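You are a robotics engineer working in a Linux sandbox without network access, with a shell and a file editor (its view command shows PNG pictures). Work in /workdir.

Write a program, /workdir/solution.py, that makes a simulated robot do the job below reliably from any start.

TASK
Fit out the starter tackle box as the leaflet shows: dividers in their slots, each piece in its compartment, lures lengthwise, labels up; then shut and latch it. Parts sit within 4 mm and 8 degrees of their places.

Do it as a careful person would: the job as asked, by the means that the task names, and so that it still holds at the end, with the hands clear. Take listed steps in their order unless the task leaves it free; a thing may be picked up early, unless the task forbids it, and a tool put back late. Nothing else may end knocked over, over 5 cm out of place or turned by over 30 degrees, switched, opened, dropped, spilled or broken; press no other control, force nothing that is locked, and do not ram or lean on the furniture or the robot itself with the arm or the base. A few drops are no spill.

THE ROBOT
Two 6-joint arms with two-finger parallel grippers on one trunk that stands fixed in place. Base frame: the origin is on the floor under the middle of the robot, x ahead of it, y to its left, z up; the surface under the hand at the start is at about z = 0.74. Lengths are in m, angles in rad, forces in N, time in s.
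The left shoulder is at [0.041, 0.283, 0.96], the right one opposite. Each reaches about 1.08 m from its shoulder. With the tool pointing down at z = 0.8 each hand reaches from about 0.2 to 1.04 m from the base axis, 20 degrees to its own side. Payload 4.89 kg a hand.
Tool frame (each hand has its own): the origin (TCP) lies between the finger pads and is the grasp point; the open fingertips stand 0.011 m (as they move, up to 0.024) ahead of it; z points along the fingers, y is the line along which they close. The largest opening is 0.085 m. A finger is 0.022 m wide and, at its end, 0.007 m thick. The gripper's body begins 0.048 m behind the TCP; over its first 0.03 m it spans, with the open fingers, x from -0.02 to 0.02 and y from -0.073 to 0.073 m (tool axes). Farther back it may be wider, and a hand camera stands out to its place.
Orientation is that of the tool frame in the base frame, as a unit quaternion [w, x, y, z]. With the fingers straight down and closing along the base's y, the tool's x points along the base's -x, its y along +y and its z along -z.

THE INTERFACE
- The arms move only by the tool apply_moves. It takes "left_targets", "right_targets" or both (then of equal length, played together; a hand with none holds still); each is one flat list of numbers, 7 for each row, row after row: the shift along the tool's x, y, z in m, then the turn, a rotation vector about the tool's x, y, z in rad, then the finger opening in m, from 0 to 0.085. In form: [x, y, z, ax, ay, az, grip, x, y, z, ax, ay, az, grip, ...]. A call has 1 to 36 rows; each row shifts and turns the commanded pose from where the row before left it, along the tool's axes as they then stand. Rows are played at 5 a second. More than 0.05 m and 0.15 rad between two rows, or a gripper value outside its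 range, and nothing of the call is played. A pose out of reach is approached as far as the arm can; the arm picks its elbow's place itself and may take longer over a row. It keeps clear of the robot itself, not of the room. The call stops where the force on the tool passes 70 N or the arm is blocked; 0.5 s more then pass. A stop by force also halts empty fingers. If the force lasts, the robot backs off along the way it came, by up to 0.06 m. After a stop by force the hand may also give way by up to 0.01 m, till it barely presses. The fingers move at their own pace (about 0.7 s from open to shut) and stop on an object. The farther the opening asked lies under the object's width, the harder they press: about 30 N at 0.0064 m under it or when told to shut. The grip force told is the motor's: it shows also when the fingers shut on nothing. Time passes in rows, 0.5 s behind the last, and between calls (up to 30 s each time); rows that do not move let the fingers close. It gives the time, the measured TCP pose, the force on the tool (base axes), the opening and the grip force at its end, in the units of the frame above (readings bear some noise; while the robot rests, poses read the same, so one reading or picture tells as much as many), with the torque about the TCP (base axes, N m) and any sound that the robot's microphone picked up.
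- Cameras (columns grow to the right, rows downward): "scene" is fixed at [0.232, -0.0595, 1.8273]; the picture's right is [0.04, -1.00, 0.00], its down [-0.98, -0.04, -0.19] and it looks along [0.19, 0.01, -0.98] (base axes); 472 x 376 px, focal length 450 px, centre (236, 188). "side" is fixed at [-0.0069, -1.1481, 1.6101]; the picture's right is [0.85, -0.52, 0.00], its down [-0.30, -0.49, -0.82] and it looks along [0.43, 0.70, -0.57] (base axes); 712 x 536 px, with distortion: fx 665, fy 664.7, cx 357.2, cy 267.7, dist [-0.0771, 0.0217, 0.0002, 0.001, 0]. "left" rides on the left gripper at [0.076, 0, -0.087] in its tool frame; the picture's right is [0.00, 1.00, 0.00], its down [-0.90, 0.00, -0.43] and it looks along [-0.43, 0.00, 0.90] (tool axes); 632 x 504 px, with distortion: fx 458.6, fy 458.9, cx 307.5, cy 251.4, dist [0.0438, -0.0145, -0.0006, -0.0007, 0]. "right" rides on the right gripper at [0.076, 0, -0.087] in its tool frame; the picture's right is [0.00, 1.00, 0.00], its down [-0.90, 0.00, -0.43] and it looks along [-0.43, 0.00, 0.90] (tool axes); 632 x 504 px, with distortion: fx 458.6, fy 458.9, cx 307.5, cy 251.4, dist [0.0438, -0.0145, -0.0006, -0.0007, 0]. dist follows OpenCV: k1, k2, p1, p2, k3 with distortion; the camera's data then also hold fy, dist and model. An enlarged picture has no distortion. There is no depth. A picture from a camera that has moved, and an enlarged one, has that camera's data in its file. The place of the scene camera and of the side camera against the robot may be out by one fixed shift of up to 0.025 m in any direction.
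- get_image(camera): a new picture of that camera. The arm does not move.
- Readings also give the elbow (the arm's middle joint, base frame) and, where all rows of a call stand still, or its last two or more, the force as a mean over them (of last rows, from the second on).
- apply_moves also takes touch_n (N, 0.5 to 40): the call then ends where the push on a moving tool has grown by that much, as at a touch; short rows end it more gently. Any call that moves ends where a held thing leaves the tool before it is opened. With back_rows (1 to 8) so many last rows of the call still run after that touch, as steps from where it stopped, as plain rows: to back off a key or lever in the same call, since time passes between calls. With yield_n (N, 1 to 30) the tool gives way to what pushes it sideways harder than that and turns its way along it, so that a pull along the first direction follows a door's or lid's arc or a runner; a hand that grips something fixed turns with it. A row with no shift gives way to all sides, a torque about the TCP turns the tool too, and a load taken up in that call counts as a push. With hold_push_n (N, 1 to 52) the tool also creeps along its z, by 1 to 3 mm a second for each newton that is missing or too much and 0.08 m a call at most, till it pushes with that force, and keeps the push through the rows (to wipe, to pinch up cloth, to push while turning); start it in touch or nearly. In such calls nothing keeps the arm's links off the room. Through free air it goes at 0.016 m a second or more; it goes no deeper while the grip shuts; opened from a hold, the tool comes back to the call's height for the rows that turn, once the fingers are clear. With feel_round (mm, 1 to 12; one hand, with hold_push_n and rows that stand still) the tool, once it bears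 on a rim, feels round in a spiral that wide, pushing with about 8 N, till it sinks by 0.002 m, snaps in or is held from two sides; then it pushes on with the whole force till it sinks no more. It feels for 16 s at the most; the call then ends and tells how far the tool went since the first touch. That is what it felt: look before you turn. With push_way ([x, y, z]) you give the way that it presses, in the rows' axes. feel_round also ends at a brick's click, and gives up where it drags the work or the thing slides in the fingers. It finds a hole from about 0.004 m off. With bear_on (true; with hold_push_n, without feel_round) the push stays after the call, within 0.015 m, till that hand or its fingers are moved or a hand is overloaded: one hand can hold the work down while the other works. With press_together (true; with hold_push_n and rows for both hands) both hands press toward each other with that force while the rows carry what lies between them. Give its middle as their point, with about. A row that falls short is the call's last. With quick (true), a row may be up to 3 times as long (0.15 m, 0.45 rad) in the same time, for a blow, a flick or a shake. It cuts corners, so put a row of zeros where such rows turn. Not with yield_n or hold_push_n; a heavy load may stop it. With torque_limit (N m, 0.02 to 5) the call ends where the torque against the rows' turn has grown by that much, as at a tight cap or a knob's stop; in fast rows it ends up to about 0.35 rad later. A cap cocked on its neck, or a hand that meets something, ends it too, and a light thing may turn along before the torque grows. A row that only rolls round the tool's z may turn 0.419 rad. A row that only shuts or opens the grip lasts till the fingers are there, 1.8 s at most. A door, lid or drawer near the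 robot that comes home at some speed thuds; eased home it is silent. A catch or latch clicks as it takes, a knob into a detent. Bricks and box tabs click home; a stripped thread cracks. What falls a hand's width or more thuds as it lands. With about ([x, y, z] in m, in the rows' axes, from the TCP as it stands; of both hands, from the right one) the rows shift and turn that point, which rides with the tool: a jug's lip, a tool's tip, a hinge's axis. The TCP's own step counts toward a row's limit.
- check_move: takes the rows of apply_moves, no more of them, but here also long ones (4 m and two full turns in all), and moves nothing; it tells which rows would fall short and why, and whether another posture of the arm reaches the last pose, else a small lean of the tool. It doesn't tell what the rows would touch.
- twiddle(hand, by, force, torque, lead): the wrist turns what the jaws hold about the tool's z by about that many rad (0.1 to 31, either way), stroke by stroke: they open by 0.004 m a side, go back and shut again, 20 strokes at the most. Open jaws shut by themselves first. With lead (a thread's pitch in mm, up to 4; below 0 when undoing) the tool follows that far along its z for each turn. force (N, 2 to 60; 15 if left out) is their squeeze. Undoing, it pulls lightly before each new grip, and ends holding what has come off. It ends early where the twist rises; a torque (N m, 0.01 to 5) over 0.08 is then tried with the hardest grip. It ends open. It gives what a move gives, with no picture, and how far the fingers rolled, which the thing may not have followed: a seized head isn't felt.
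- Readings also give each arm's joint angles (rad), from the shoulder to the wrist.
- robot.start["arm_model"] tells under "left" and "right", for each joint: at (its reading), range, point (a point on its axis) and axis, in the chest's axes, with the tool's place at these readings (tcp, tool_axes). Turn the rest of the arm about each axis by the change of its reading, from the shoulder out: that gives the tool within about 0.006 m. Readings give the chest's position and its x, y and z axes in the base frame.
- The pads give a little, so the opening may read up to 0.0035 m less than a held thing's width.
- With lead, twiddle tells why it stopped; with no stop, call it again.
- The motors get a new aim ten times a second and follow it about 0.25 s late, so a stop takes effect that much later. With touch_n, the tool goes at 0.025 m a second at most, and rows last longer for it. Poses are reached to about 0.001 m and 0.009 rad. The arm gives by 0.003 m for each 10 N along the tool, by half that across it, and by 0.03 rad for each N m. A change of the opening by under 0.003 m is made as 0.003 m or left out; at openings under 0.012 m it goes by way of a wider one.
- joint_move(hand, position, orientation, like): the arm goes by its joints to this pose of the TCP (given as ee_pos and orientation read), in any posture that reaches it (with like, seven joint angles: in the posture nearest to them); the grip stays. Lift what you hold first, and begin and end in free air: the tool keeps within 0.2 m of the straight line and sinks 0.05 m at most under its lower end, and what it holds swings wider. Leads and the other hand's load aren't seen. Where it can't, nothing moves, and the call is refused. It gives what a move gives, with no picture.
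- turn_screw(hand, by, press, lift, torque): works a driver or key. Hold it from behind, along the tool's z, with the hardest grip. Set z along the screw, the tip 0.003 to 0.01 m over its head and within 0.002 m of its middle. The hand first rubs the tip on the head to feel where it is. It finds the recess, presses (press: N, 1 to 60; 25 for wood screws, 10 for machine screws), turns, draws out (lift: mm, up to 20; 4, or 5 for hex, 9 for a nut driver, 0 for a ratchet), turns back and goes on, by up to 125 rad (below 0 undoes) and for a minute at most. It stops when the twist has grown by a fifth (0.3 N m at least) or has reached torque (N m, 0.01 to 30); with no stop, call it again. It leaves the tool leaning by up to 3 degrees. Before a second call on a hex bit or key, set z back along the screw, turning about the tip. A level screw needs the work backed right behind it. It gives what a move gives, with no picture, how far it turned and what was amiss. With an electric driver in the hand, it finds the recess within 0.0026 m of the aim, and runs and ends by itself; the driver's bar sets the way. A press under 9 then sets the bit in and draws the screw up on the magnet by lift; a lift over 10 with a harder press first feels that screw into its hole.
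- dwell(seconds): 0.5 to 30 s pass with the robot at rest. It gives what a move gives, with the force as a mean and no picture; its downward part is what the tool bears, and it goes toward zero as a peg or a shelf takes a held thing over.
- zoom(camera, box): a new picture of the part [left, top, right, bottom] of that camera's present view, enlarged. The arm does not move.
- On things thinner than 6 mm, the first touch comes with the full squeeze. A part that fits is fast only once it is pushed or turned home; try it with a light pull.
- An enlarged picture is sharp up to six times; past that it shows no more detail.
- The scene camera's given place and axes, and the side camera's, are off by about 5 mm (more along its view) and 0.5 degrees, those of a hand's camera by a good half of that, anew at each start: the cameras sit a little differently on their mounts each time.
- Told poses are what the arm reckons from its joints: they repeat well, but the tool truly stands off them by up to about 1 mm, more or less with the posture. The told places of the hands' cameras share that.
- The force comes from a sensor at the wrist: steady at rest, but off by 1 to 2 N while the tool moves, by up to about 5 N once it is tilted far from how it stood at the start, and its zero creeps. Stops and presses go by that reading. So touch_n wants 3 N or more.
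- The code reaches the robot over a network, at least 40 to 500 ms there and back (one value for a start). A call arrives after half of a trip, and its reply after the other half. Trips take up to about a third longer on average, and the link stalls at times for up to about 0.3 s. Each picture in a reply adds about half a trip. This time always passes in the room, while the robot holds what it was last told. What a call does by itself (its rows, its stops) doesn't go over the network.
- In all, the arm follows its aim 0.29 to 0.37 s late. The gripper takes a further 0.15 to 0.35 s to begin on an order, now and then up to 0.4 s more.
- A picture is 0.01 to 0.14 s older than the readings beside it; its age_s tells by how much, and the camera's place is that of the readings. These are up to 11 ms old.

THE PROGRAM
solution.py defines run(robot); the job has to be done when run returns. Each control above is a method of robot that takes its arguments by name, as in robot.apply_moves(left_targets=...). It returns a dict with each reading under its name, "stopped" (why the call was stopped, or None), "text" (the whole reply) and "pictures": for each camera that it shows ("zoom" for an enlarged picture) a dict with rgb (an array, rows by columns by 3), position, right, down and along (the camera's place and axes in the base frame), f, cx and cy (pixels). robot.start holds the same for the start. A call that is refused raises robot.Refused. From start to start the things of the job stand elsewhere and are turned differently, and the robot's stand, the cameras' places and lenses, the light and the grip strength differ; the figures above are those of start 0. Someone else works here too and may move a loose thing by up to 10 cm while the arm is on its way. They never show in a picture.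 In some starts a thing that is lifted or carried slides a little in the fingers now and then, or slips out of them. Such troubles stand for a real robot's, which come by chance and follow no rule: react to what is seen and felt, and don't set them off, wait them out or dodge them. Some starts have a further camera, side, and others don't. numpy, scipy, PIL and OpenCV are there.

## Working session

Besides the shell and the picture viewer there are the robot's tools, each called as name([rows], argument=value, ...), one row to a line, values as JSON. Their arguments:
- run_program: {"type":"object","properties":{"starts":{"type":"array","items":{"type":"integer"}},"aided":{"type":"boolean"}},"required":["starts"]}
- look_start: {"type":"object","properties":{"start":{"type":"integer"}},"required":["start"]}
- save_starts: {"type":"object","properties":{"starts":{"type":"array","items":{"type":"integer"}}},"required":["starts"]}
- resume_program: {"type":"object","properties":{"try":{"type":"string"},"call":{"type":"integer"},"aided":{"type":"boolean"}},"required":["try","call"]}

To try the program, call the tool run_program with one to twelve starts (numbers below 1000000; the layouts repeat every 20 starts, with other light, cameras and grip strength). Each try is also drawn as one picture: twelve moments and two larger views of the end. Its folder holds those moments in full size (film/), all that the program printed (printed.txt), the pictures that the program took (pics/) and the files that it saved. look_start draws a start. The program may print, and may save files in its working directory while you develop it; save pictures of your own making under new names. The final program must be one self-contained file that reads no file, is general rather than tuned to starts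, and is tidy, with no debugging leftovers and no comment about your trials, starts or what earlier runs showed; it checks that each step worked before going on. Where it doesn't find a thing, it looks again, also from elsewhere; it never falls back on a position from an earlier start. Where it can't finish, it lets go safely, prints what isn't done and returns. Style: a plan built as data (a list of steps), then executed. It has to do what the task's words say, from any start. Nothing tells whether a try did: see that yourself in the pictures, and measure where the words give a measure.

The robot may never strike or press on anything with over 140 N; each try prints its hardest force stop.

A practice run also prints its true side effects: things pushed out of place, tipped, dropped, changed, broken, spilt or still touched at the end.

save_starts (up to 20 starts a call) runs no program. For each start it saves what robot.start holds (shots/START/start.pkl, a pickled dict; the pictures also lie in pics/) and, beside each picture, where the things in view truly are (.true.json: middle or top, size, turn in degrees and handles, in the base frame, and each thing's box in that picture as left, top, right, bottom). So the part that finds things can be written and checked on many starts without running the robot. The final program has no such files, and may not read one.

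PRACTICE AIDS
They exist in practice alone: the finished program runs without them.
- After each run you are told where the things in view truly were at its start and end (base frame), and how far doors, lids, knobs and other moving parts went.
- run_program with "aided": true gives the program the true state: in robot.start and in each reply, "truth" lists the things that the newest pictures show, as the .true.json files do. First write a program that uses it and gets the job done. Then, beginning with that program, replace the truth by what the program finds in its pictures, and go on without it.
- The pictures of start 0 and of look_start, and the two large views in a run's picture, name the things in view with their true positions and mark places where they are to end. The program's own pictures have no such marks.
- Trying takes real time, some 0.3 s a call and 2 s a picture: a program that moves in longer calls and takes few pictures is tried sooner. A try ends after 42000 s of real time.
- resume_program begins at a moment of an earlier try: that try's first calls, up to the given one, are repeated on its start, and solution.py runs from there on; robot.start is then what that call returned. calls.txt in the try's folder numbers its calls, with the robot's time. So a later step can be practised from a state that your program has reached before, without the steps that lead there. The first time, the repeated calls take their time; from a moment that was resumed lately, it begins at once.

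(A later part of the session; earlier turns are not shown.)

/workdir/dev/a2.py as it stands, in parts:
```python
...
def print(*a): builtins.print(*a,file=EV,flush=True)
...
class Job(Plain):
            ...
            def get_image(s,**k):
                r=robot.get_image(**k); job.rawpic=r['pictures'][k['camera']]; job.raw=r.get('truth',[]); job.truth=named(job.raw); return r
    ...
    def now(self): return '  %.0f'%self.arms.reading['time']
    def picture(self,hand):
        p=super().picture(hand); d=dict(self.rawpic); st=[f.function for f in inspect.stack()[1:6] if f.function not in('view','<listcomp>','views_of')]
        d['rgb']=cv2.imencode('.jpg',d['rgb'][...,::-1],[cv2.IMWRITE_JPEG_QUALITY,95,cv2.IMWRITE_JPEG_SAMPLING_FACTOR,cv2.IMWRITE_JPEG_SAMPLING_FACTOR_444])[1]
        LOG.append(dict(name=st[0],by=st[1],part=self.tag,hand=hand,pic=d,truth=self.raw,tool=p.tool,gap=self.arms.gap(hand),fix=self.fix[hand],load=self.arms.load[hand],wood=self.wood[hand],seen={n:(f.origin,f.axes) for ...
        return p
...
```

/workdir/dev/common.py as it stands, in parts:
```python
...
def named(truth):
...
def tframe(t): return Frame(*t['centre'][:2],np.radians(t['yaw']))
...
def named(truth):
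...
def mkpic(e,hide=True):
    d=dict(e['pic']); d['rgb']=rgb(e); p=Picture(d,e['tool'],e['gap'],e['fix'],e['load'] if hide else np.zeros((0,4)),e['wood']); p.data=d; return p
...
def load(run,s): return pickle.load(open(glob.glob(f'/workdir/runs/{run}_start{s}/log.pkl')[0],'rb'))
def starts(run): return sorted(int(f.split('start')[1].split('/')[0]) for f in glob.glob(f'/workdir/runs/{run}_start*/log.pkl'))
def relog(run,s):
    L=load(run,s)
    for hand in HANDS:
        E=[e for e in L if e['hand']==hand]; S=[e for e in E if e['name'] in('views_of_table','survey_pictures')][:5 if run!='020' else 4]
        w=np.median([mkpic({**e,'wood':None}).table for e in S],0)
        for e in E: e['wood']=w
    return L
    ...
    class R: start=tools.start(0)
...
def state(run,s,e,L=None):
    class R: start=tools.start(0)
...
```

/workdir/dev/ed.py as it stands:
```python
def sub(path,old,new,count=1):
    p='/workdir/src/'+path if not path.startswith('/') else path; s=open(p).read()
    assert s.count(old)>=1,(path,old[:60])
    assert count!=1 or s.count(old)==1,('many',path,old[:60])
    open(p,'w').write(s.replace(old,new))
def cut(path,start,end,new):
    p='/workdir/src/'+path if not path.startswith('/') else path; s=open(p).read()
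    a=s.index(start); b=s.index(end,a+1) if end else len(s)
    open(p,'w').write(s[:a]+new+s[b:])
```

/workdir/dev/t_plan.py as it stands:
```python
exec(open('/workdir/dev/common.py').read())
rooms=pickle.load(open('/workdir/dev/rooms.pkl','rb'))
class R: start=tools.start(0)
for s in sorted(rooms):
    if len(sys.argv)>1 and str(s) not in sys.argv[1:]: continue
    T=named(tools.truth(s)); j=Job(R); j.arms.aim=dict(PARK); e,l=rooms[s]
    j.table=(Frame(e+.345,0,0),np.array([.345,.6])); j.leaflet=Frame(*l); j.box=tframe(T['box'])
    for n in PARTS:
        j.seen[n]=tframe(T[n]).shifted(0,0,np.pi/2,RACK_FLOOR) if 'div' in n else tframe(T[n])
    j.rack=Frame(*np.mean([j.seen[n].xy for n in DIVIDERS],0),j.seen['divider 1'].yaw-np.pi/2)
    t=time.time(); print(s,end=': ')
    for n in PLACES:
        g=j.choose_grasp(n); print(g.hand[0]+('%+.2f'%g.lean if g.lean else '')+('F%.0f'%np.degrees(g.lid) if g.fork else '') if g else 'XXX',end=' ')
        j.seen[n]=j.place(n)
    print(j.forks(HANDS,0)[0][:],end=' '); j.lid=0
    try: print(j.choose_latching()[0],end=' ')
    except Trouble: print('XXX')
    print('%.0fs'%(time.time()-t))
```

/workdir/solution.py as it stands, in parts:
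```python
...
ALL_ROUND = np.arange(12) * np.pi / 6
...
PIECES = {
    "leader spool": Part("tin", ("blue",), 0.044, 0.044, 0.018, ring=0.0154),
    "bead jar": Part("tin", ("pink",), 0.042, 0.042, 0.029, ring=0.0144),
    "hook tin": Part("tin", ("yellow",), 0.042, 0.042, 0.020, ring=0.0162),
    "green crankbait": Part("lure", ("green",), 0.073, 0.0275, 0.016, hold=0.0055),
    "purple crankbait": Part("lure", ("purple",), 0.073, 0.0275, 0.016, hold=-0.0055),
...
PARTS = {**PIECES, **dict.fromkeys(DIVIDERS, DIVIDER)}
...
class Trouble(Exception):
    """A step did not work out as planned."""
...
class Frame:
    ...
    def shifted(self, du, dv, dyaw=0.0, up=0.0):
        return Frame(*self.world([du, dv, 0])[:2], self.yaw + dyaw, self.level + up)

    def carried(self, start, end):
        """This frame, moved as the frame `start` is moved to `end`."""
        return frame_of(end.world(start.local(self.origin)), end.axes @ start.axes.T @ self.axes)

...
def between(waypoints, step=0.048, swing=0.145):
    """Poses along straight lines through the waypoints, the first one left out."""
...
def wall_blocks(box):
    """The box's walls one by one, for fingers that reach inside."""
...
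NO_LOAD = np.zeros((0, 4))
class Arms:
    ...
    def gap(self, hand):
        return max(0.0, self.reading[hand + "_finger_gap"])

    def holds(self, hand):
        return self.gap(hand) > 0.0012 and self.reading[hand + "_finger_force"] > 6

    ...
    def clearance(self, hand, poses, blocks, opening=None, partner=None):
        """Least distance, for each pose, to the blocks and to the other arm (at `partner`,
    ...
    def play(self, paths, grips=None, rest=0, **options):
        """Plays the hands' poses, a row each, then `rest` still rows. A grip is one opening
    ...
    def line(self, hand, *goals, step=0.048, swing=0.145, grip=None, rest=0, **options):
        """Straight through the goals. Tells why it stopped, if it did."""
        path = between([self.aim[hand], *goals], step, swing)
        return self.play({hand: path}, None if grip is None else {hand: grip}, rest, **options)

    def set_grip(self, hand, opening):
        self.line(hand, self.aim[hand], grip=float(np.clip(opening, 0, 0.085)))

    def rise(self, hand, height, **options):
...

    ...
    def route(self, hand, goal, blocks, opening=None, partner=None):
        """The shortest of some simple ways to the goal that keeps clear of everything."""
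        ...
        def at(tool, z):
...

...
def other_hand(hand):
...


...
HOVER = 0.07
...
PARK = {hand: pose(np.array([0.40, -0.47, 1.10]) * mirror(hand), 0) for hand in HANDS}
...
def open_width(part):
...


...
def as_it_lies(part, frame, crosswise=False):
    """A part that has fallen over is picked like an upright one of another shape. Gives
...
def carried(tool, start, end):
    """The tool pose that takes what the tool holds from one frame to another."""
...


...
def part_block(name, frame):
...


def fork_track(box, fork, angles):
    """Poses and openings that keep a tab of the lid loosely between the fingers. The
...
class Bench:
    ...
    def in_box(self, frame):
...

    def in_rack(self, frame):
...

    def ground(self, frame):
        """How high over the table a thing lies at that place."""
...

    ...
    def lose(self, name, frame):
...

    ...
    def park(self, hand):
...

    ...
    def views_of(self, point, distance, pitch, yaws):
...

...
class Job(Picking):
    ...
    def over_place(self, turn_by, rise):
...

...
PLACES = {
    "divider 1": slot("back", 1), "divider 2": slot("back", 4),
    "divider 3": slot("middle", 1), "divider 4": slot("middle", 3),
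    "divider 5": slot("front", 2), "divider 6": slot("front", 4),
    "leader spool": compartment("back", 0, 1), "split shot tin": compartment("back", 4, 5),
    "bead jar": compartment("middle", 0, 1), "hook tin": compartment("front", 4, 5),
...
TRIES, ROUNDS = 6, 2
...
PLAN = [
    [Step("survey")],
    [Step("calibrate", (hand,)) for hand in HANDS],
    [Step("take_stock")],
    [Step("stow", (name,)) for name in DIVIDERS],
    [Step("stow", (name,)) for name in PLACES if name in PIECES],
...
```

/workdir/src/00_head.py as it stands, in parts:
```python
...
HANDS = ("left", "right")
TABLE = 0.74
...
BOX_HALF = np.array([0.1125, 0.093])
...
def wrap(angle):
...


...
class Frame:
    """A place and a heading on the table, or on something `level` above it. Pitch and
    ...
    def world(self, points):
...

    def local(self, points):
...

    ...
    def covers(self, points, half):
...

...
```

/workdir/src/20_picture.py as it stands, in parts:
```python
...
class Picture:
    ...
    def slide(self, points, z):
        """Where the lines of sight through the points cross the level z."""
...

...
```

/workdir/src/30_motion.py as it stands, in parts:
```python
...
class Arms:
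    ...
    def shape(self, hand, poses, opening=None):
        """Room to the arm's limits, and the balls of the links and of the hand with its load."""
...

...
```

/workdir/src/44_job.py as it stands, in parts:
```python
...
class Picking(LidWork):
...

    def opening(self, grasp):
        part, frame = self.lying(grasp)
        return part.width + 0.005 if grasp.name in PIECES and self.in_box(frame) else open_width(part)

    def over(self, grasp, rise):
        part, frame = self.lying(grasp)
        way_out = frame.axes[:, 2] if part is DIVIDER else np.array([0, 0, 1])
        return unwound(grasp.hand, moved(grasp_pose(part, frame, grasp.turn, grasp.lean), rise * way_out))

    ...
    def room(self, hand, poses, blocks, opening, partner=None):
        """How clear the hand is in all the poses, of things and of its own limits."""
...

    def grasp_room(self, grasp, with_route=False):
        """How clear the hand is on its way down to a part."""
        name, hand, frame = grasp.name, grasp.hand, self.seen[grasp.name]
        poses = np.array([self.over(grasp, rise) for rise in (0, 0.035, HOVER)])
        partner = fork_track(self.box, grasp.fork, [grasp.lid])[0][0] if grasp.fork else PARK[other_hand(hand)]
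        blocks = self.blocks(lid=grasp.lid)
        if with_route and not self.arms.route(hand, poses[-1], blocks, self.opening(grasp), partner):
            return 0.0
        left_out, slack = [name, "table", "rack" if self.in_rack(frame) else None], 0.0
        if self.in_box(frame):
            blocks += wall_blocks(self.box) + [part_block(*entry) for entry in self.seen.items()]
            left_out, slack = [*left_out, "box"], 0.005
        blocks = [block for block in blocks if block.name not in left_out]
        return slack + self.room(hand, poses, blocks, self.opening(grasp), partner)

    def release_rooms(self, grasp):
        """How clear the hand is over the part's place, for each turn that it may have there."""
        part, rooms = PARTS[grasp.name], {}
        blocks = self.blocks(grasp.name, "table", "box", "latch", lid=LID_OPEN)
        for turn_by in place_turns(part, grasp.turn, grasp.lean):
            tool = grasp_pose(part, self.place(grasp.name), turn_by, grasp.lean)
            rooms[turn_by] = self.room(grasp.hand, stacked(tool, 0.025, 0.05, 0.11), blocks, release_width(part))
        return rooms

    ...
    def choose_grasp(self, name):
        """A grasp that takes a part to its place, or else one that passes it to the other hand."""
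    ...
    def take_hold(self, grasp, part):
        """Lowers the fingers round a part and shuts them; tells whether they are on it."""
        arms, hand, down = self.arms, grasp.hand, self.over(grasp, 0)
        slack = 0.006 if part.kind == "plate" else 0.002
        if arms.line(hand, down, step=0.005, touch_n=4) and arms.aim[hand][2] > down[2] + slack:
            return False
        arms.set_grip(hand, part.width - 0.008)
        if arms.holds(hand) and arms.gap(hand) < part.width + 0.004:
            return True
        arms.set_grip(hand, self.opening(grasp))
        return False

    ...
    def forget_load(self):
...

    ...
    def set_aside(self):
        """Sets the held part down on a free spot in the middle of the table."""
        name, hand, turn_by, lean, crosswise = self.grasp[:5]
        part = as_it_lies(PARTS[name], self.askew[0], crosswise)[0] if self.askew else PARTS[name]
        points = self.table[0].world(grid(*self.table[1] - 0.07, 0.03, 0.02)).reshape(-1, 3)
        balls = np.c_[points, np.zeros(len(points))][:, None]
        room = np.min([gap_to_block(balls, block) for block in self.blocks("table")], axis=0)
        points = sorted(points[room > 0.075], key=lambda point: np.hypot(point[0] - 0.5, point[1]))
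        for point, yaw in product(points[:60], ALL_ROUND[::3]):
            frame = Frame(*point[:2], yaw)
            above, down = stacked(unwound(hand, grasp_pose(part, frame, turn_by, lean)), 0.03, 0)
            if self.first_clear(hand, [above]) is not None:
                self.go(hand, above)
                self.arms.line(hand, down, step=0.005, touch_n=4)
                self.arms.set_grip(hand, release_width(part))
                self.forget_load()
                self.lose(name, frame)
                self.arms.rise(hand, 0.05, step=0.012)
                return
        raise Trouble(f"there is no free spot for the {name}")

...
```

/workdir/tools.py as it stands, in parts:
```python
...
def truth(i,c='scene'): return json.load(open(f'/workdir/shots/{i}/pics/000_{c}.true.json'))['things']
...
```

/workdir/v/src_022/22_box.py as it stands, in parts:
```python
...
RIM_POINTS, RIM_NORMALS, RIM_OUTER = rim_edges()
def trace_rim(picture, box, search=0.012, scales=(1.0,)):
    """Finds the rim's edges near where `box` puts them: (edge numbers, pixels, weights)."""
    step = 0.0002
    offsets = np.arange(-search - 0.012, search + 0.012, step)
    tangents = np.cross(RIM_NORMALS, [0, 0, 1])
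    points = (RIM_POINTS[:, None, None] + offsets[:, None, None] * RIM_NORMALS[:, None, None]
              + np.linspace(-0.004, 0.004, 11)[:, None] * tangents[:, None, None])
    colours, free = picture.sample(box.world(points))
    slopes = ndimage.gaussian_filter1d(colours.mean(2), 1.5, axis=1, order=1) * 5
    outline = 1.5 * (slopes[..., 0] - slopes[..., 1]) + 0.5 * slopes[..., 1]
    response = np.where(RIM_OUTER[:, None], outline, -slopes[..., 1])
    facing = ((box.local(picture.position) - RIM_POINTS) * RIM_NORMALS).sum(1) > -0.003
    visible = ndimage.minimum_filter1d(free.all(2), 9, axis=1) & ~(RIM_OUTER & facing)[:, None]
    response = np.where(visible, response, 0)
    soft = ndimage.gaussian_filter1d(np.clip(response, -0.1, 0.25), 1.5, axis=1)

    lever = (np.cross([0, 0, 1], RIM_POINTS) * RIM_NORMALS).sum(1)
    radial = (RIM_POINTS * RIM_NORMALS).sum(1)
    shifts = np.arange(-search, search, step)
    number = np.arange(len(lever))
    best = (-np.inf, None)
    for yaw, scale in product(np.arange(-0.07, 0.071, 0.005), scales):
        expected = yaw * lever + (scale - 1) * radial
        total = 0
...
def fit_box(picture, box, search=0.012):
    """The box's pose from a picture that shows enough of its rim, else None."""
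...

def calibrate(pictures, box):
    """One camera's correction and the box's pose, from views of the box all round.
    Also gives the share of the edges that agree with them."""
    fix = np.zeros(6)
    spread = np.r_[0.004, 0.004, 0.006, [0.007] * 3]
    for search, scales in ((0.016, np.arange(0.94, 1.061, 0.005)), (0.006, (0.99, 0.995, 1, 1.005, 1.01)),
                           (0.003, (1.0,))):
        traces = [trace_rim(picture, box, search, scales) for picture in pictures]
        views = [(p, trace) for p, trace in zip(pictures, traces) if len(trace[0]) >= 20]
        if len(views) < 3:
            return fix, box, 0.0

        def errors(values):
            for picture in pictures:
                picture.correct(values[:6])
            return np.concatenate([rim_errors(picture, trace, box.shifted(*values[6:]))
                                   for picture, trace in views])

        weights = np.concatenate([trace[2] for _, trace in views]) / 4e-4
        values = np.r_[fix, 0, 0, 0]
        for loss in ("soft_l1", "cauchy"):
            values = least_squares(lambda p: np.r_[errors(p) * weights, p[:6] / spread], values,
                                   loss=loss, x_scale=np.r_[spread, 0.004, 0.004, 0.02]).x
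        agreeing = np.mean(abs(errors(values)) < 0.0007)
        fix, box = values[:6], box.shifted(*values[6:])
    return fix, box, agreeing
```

View /workdir/v/a.png

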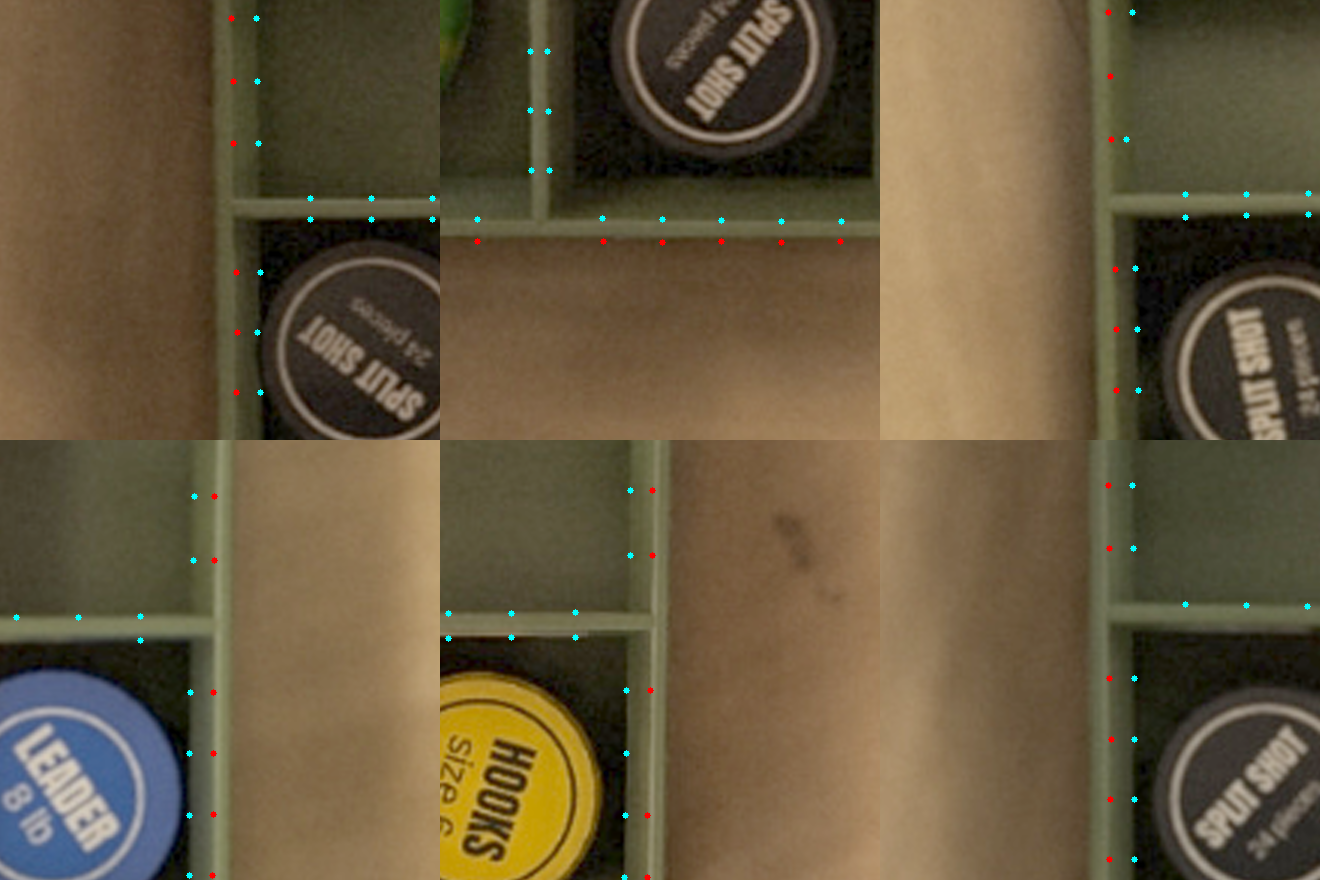

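```bash
cd /workdir && cat > v/e.py <<'EOF'
exec(open('/workdir/dev/ed.py').read())
sub('22_box.py','''    outline = 1.5 * (slopes[..., 0] - slopes[..., 1]) + 0.5 * slopes[..., 1]
    response = np.where(RIM_OUTER[:, None], outline, -slopes[..., 1])
''','''    redder = slopes[..., 0] - slopes[..., 1]
    outline = 1.5 * redder + np.minimum(0.5 * slopes[..., 1], 1.5 * redder)
    response = np.where(RIM_OUTER[:, None], outline, -slopes[..., 1])
''')
sub('22_box.py','''    soft = ndimage.gaussian_filter1d(np.clip(response, -0.1, 0.25), 1.5, axis=1)
''','''    # The outline counts double, since the foot of a wall looks like an inner edge.
    soft = ndimage.gaussian_filter1d(np.clip(response, -0.1, 0.25), 1.5, axis=1) * (1 + RIM_OUTER[:, None])
''')
EOF
python3 v/e.py; cat > dev/t_cal2.py <<'EOF'
exec(open('/workdir/dev/common.py').read())
np.set_printoptions(precision=1)
for run in sys.argv[1:]:
  for s in starts(run):
    L=load(run,s); print(s,end='')
    for h in HANDS:
        E=[e for e in L if e['name']=='calibrate' and e['hand']==h][-5:]; P=[mkpic({**e,'fix':np.zeros(6)}) for e in E]
        fix,box,ag=calibrate(P,Frame(*E[0]['box'])); old=[e for e in L if e['hand']==h][-1]['fix']; D=[]
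        for e in L:
            if e['hand']==h and e['lid'] and e['name'] in('examine_piece','check_box','look_at_box') and 'box' in named(e['truth']):
                t=tframe(named(e['truth'])['box']); p=mkpic({**e,'fix':fix}); c=p.slide(p.position+p.axes[:,2],TABLE+.02)
                if not t.covers(c,BOX_HALF+.02): continue
                f=fit_box(p,t,.005)
                if f: loc=t.local(c); D.append(f.world(loc)[:2]-t.world(loc)[:2])
        D=np.array(D)*1e3; print(' |',h[0],len(E),'ag %.2f'%ag,'d',(fix-old)*1e3,'n',len(D),'sd',D.std(0),'max %.1f'%np.linalg.norm(D-D.mean(0),axis=1).max(),end='')
    print()
EOF
python3 dev/t_follow.py 024 & python3 dev/t_cal2.py 024 > v/o.txt; wait; cat v/o.txt
```

```text
200 83 check_box divider 1 left [-2.6 -2.1] | 200 98 check_box divider 1 left [-2.7 -1.9] | 200 118 check_box divider 2 left [-2.7  2.6] | 200 130 check_box divider 2 left [-2.8  1.3] | 200 298 check_box divider 6 left [0.7 2.3] | 200 349 check_box leader spool left [-2.4 -2.6] | 200 358 examine_piece leader spool left [-1.4 -2.4] | 200 387 check_box split shot tin left [-2.3  2.9] | 200 396 examine_piece split shot tin left [-1.3  2.9] | 200 411 check_box bead jar left [-0.4 -2.6] | 200 476 examine_piece hook tin left [2.4 2.8] | 200 490 examine_piece hook tin left [2.4 3. ] | 200 848 examine_piece split shot tin left [-2.9  3.2] | 200 865 examine_piece hook tin left [0.9 3.7] | 200 867 examine_piece popper left [-2.7  1.2] | 200 875 examine_piece popper left [-2.9  0.3] | 200 878 examine_piece green crankbait left [-0.8  2.4] | 200 881 examine_piece green crankbait left [0.2 2.4] | 201 930 examine_piece purple crankbait right [ 2.4 -1.6] | 201 934 examine_piece purple crankbait right [ 2.4 -0.9] | 201 994 check_box sinker right [3.  1.2] | 
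check_box 219 none 12 sd [0.82 0.73] >2.3: 9
examine_piece 403 none 0 sd [0.86 0.77] >2.3: 12
look_at_box 40 none 0 sd [0.72 0.51] >2.3: 0
200 | l 5 ag 0.97 d [-0.1 -0.   0.  -0.   0.3 -0.6] n 51 sd [0.6 0.6] max 1.6 | r 5 ag 0.97 d [ 0.1 -0.1 -0.1 -0.4 -0.3  0.8] n 23 sd [0.5 0.4] max 1.1
201 | l 5 ag 0.96 d [ 0.1 -0.   0.  -0.1 -0.4  0.3] n 47 sd [0.6 0.4] max 1.4 | r 5 ag 0.95 d [ -2.8  -0.1  -0.   -0.4  12.6 -26.6] n 17 sd [0.3 0.3] max 0.8
202 | l 4 ag 0.95 d [-0.1  0.   0.   0.1  0.2 -0.2] n 146 sd [0.4 0.2] max 1.1 | r 5 ag 0.94 d [ 0.  -0.1 -0.  -0.4 -0.1  0.4] n 23 sd [0.3 0.3] max 0.7
203 | l 5 ag 0.95 d [ 0.1 -0.1 -0.  -0.3 -0.5  0.5] n 23 sd [0.4 0.4] max 1.0 | r 5 ag 0.94 d [ 0.1  0.1  0.   0.3 -0.3 -0.8] n 12 sd [0.5 0.4] max 1.1
204 | l 5 ag 0.97 d [-0.  -0.   0.  -0.1 -0.   0.1] n 44 sd [0.5 0.4] max 1.5 | r 5 ag 0.95 d [-0.1 -0.1 -0.  -0.3  0.2 -0.4] n 19 sd [0.4 0.5] max 1.0
205 | l 5 ag 0.95 d [ 0.1 -0.1 -0.  -0.6 -0.6  1.1] n 20 sd [0.5 0.3] max 1.2 | r 5 ag 0.93 d [ 0.7 -0.2 -0.1 -1.  -2.8  4.9] n 45 sd [0.4 0.3] max 0.9
206 | l 5 ag 0.98 d [ 0.2 -0.3 -0.1 -1.2 -0.7  2.4] n 27 sd [0.6 0.6] max 1.4 | r 5 ag 0.97 d [ 0.  -0.1 -0.  -0.5 -0.1  0.6] n 34 sd [0.4 0.3] max 0.9
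207 | l 5 ag 0.97 d [ 0.1 -0.  -0.  -0.1 -0.6  2.1] n 25 sd [0.3 0.3] max 0.8 | r 5 ag 0.96 d [ -2.2  -0.4  -0.1  -1.6   9.9 -20.7] n 34 sd [0.4 0.5] max 1.2
208 | l 5 ag 0.96 d [-0.  -0.1 -0.  -0.6  0.2 -0.6] n 27 sd [0.4 0.3] max 1.0 | r 5 ag 0.95 d [ 0.1 -0.   0.  -0.2 -0.4  0.3] n 35 sd [0.3 0.4] max 1.1
209 | l 4 ag 0.97 d [-0.  -0.   0.  -0.   0.1 -0.3] n 27 sd [0.7 0.7] max 1.6 | r 5 ag 0.95 d [ 0.3 -0.  -0.   0.  -1.3 -0.4] n 34 sd [0.5 0.4] max 1.1
```

```bash
cd /workdir && cat > v/e.py <<'EOF'
exec(open('/workdir/dev/ed.py').read())
cut('22_box.py','        weights = np.concatenate([trace[2]','        agreeing =','''        # Stray edges count little; nor do the others count in full, as each view's share its error.
        weights = np.concatenate([trace[2] for _, trace in views]) / 4e-4
        values = np.r_[fix, 0, 0, 0]
        for tolerance in (5, 1):
            values = least_squares(lambda p: np.r_[SHARE * tolerance * np.arctan(errors(p) * weights / tolerance), p[:6] / spread],
                                   values, x_scale=np.r_[spread, 0.004, 0.004, 0.02]).x
''')
sub('22_box.py','def calibrate(pictures','SHARE = 0.25\ndef calibrate(pictures')
EOF
python3 v/e.py; cat > v/t.py <<'EOF'
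exec(open('/workdir/dev/common.py').read())
np.set_printoptions(precision=1)
import collections; R=collections.defaultdict(list)
for run in ('024','022'):
  for s in starts(run)[int(sys.argv[1])::2]:
    L=load(run,s) if run=='024' else relog(run,s); Y={}
    for SHARE in (1,.25,.1):
      for h in HANDS:
        E=[e for e in L if e['name']=='calibrate' and e['hand']==h][-5:]; P=[mkpic({**e,'fix':np.zeros(6)}) for e in E]
        fix,box,ag=calibrate(P,Frame(*E[0]['box'])); t=tframe(named(E[0]['truth'])['box']); Y[h]=box.yaw
        D=[]
        for e in [e for e in L if e['hand']==h and e['lid'] and e['name']=='check_box' and 'box' in named(e['truth'])][:8]:
            t2=tframe(named(e['truth'])['box']); f=fit_box(mkpic({**e,'fix':fix}),t2,.005)
            if f: loc=t2.local(e['tool'][:3]); D.append((f.world(loc)-t2.world(loc))[:2]*1e3)
        R[SHARE].append([*fix*1e3,ag*10,np.degrees(wrap(box.yaw-t.yaw))*10,np.sqrt(np.mean(np.square(D)))*10 if D else np.nan])
      R[SHARE,'lr'].append([np.degrees(wrap(Y['left']-Y['right']))*10])
for k,v in R.items(): v=np.array(v); print(k,'rms',np.sqrt(np.nanmean(v**2,0)),'max',np.nanmax(abs(v),0),'min ag',v[:,6].min() if v.shape[1]>1 else '')
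EOF
python3 v/t.py 0 > v/o.txt & python3 v/t.py 1; wait; cat v/o.txt
```

```text
1 rms [2.2 1.6 3.3 4.3 4.5 5.  9.5 3.7 6. ] max [ 5.3  3.1  6.8 10.2 11.1 13.6  9.7  9.5  9.5] min ag 9.267461669505963
(1, 'lr') rms [3.4] max [6.9] min ag 
0.25 rms [2.1 1.5 3.3 3.4 2.8 1.9 9.5 3.5 5.9] max [5.3 2.9 6.7 7.4 6.8 5.6 9.7 7.8 9.7] min ag 9.05982905982906
(0.25, 'lr') rms [3.] max [5.3] min ag 
0.1 rms [1.9 1.5 3.2 2.1 1.6 0.6 9.4 3.8 5.9] max [ 4.6  3.2  6.5  3.8  3.2  1.4  9.8  7.4 10. ] min ag 8.787346221441124
(0.1, 'lr') rms [3.2] max [5.9] min ag 
1 rms [2.  1.7 3.5 5.4 3.5 3.9 9.5 2.8 6.4] max [ 4.5  5.3  6.8  8.6  8.  11.8  9.9  5.5 10.1] min ag 9.154676258992806
(1, 'lr') rms [2.4] max [6.] min ag 
0.25 rms [1.9 1.6 3.4 4.5 2.8 1.7 9.5 3.1 6.3] max [ 4.2  5.   6.8  7.9  6.9  3.8  9.9  5.6 10.1] min ag 9.156193895870736
(0.25, 'lr') rms [1.6] max [3.] min ag 
0.1 rms [1.9 1.6 3.4 2.7 1.8 0.8 9.4 3.3 6.5] max [3.7 4.5 6.7 5.6 3.1 1.8 9.8 6.  9.6] min ag 9.00709219858156
(0.1, 'lr') rms [1.6] max [3.7] min ag 
```

```bash
cd /workdir && cat > v/e.py <<'EOF'
exec(open('/workdir/dev/ed.py').read())
sub('22_box.py','SHARE = 0.25\n','')
cut('22_box.py','        # Stray edges count little','        agreeing =','''        def misfits(values, tolerance):
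            # Stray edges count little, and no edge in full, since those of one view err alike.
            edges = 0.3 * tolerance * np.arctan(errors(values) * weights / tolerance)
            return np.r_[edges, values[:6] / spread]

        weights = np.concatenate([trace[2] for _, trace in views]) / 4e-4
        values = np.r_[fix, 0, 0, 0]
        for tolerance in (5, 1):
            values = least_squares(misfits, values, x_scale=np.r_[spread, 0.004, 0.004, 0.02], args=[tolerance]).x
''')
sub('44_job.py','''        part = as_it_lies(PARTS[name], self.askew[0], crosswise)[0] if self.askew else PARTS[name]
''','''        picked = self.askew[0] if self.askew else Frame(0, 0, 0)
        part, lying = as_it_lies(PARTS[name], picked, crosswise)
''')
sub('44_job.py','''                self.lose(name, frame)
                self.arms.rise''','''                self.seen[name] = self.last_seen[name] = picked.carried(lying, frame)
                self.arms.rise''')
cut('44_job.py','    def opening(self, grasp):','    def over(self','')
cut('44_job.py','    def grasp_room(self','    def release_rooms','''    def grasp_room(self, grasp, opening=None, with_route=False):
        """How clear the hand is on its way down to a part, by default with the least opening."""
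        name, hand, frame = grasp.name, grasp.hand, self.seen[grasp.name]
        opening = opening or self.openings(grasp)[-1]
        poses = np.array([self.over(grasp, rise) for rise in (0, 0.035, HOVER)])
        partner = fork_track(self.box, grasp.fork, [grasp.lid])[0][0] if grasp.fork else PARK[other_hand(hand)]
        blocks = self.blocks(lid=grasp.lid)
        if with_route and not self.arms.route(hand, poses[-1], blocks, opening, partner):
            return 0.0
        left_out, slack = [name, "table", "rack" if self.in_rack(frame) else None], 0.0
        if self.in_box(frame):
            blocks += wall_blocks(self.box) + [part_block(*entry) for entry in self.seen.items()]
            left_out, slack = [*left_out, "box"], 0.005
        blocks = [block for block in blocks if block.name not in left_out]
        return slack + self.room(hand, poses, blocks, opening, partner)

    def openings(self, grasp):
        """Openings for the way down to a part, from the usual one to the least."""
        part, frame = self.lying(grasp)
        return np.linspace(open_width(part), part.width + (0.005 if self.in_box(frame) else 0.008), 4)

    def opening(self, grasp):
        """The widest opening that leaves ample room, or nearly as much as the least one does."""
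        wanted = min(0.009, self.grasp_room(grasp) - 0.001)
        return next(opening for opening in self.openings(grasp) if self.grasp_room(grasp, opening) >= wanted)

''')
sub('44_job.py','''        arms.set_grip(hand, part.width - 0.008)
        if arms.holds(hand) and arms.gap(hand) < part.width + 0.004:
            return True
        arms.set_grip(hand, self.opening(grasp))''','''        arms.set_grip(hand, part.width - 0.008)
        if arms.holds(hand) and arms.gap(hand) < part.width + 0.004:
            return True
        arms.set_grip(hand, opening)''')
sub('44_job.py','arms, hand, down = self.arms, grasp.hand, self.over(grasp, 0)\n        slack = 0.006 if part.kind == "plate" else 0.002','arms, hand, down = self.arms, grasp.hand, self.over(grasp, 0)\n        opening, slack = arms.grip[hand], {"plate": 0.006, "wheel": 0.022}.get(part.kind, 0.002)')
EOF
python3 v/e.py; cat > dev/d2.py <<'EOF'
_put=Job.put; DROPPED=set()
def _dropping(self):
    name,h=self.grasp[:2]; a=self.arms
    if name in DROPPED or name not in PIECES: return _put(self)
    DROPPED.add(name); rng=np.random.default_rng(int(abs(self.leaflet.xy[0])*1e7)+len(DROPPED)); mode=rng.choice(2,p=[.55,.45])
    self.park(other_hand(h)); rooms=self.release_rooms(self.grasp); tb=max(rooms,key=lambda k:rooms[k]-.001*abs(self.over_place(k,.09)[5]-a.aim[h][5]))
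    goal=self.over_place(tb,.094); way=a.route(h,goal,self.blocks())
    if way is None: return _put(self)
    path=between(way); gap=a.gap(h)
    if mode==0:
        k=max(1,int(len(path)*rng.uniform(.45,1))); path=path[:k+1]; a.play({h:path},{h:[a.grip[h]]*max(len(path)-2,0)+[gap+.003]*min(2,len(path))},rest=2)
    else:
        a.play({h:path}); low=a.aim[h].copy(); low[2]-=rng.uniform(0,.03); low[:2]+=rng.uniform(-.006,.006,2); low[3:5]+=rng.uniform(-.3,.3,2)*(1+(PARTS[name].kind=='tin'))
        if a.clearance(h,low,self.blocks('box'))[0]>0: a.line(h,low,rest=1)
        a.set_grip(h,gap+.003)
    a.set_grip(h,gap+.01); a.rise(h,.02); load=a.load[h]; a.load[h]=NO_LOAD; at=a.aim[h].copy()
    T=named(self.robot.get_image(camera='scene') if 0 else self.truth.values()) if 0 else None
    self.picture(h); t=self.truth.get(name)
    if t is None: print('  DROP',name,'not in truth')
    else:
        c=np.array(t['centre']); print(self.now(),'DROP',name,'mode',mode,'box',self.box.local(c)*1e3,'place',np.array(PLACES[name][:2])*1e3,'tilt',t['tilt'],'yaw %.0f'%np.degrees(wrap(np.radians(t['yaw'])-self.box.yaw)),'moved %.0f'%(np.linalg.norm(c[:2]-at[:2])*1e3))
        if c[2]>.7 and PARTS[name].kind!='ball':
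            try: self.dataset(c)
            except Trouble: pass
    below=Frame(*at[:2],at[5]); self.lose(name,below.shifted(0,0,0,self.ground(below))); self.forget_load(); raise Trouble(f'dropped {name}')
def _dataset(self,c): return self.views_of(c,.24,.3 if self.in_box(Frame(*c[:2],0)) else .6,ALL_ROUND[1::3])
Job.put=_dropping; Job.dataset=_dataset
PLAN[5:]=[]; ROUNDS=1; TRIES=4
EOF
timeout 500 python3 dev/t_plan.py 3 7 12; cat > v/t.py <<'EOF'
exec(open('/workdir/dev/common.py').read())
for s,t0 in ((203,458),(205,760)):
    L=load('024',s); e=[x for x in L if x['time']>t0+3 and x['part']!='popper'][0]; j=state('024',s,e,L); g=j.choose_grasp('popper'); print(g,j.grasp_room(g),j.opening(g))
EOF
python3 v/t.py; cat src/*.py dev/a2.py dev/d2.py > solution.py; python3 -c "import solution"
```

```text
3: l l l l l l l l l l r+0.15F60 r r r r ('right', -1, 1, -0.78, 0.3) left 8s
7: l l+0.15 l+0.35 lF60 lF60 lF60 l l l l r r r r r ('left', -1, 0, -0.78, 0.3) right 10s
12: l l l l l l r l l l r+0.35 l r r rF60 ('right', 1, 0, -0.78, 0.3) right 14s
Grasp(name='popper', hand='right', turn=3.141592653589793, lean=-0.35, crosswise=False, fork=None, lid=np.float64(2.3736477827122884)) 0.0005691436212469864 0.033600000000000005
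Grasp(name='popper', hand='right', turn=3.141592653589793, lean=0.35, crosswise=False, fork=None, lid=np.float64(2.3736477827122884)) 0.0007744399050733002 0.033600000000000005
```

```bash
cd /workdir; ls; wc -l src/*.py dev/*.py; ls runs 2>/dev/null | tail -5; cat dev/d2.py
```

```text
dev
events.txt
pics
runs
shots
solution.py
src
start0
tools.py
v
   203 src/00_head.py
   139 src/10_kin.py
   137 src/20_picture.py
   123 src/22_box.py
   101 src/24_survey.py
   235 src/26_close.py
   149 src/30_motion.py
   150 src/35_poses.py
   313 src/40_bench.py
   121 src/42_lid.py
   276 src/44_job.py
   187 src/46_job.py
    55 src/50_plan.py
    85 dev/a1.py
    91 dev/a2.py
    24 dev/c1.py
    10 dev/c2.py
    64 dev/common.py
     8 dev/d1.py
    28 dev/d2.py
    20 dev/e1.py
     9 dev/ed.py
    13 dev/ev.py
    11 dev/head.py
     8 dev/j1.py
    11 dev/j2.py
    11 dev/j3.py
    36 dev/l1.py
     5 dev/l2.py
    32 dev/l3.py
    28 dev/m1.py
     6 dev/mk_close.py
    23 dev/mkres.py
    23 dev/p1.py
    33 dev/p2.py
    50 dev/p3.py
    29 dev/p4.py
    22 dev/t1.py
    22 dev/t_box.py
    16 dev/t_cal.py
    16 dev/t_cal2.py
    23 dev/t_close.py
    28 dev/t_col.py
    22 dev/t_dim.py
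    28 dev/t_div.py
    23 dev/t_follow.py
    25 dev/t_fork.py
    23 dev/t_inbox.py
    16 dev/t_jolt.py
    15 dev/t_kin.py
    10 dev/t_lid.py
    18 dev/t_plan.py
    23 dev/t_put.py
    22 dev/t_rack.py
    22 dev/t_survey.py
     9 dev/v1.py
     5 dev/x.py
    42 dev/xlib.py
  3277 total
024_start209
025_start209
026_start206
027_start206
028_start204
_put=Job.put; DROPPED=set()
def _dropping(self):
    name,h=self.grasp[:2]; a=self.arms
    if name in DROPPED or name not in PIECES: return _put(self)
    DROPPED.add(name); rng=np.random.default_rng(int(abs(self.leaflet.xy[0])*1e7)+len(DROPPED)); mode=rng.choice(2,p=[.55,.45])
    self.park(other_hand(h)); rooms=self.release_rooms(self.grasp); tb=max(rooms,key=lambda k:rooms[k]-.001*abs(self.over_place(k,.09)[5]-a.aim[h][5]))
    goal=self.over_place(tb,.094); way=a.route(h,goal,self.blocks())
    if way is None: return _put(self)
    path=between(way); gap=a.gap(h)
    if mode==0:
        k=max(1,int(len(path)*rng.uniform(.45,1))); path=path[:k+1]; a.play({h:path},{h:[a.grip[h]]*max(len(path)-2,0)+[gap+.003]*min(2,len(path))},rest=2)
    else:
        a.play({h:path}); low=a.aim[h].copy(); low[2]-=rng.uniform(0,.03); low[:2]+=rng.uniform(-.006,.006,2); low[3:5]+=rng.uniform(-.3,.3,2)*(1+(PARTS[name].kind=='tin'))
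        if a.clearance(h,low,self.blocks('box'))[0]>0: a.line(h,low,rest=1)
        a.set_grip(h,gap+.003)
    a.set_grip(h,gap+.01); a.rise(h,.02); load=a.load[h]; a.load[h]=NO_LOAD; at=a.aim[h].copy()
    T=named(self.robot.get_image(camera='scene') if 0 else self.truth.values()) if 0 else None
    self.picture(h); t=self.truth.get(name)
    if t is None: print('  DROP',name,'not in truth')
    else:
        c=np.array(t['centre']); print(self.now(),'DROP',name,'mode',mode,'box',self.box.local(c)*1e3,'place',np.array(PLACES[name][:2])*1e3,'tilt',t['tilt'],'yaw %.0f'%np.degrees(wrap(np.radians(t['yaw'])-self.box.yaw)),'moved %.0f'%(np.linalg.norm(c[:2]-at[:2])*1e3))
        if c[2]>.7 and PARTS[name].kind!='ball':
            try: self.dataset(c)
            except Trouble: pass
    below=Frame(*at[:2],at[5]); self.lose(name,below.shifted(0,0,0,self.ground(below))); self.forget_load(); raise Trouble(f'dropped {name}')
def _dataset(self,c): return self.views_of(c,.24,.3 if self.in_box(Frame(*c[:2],0)) else .6,ALL_ROUND[1::3])
Job.put=_dropping; Job.dataset=_dataset
PLAN[5:]=[]; ROUNDS=1; TRIES=4
```

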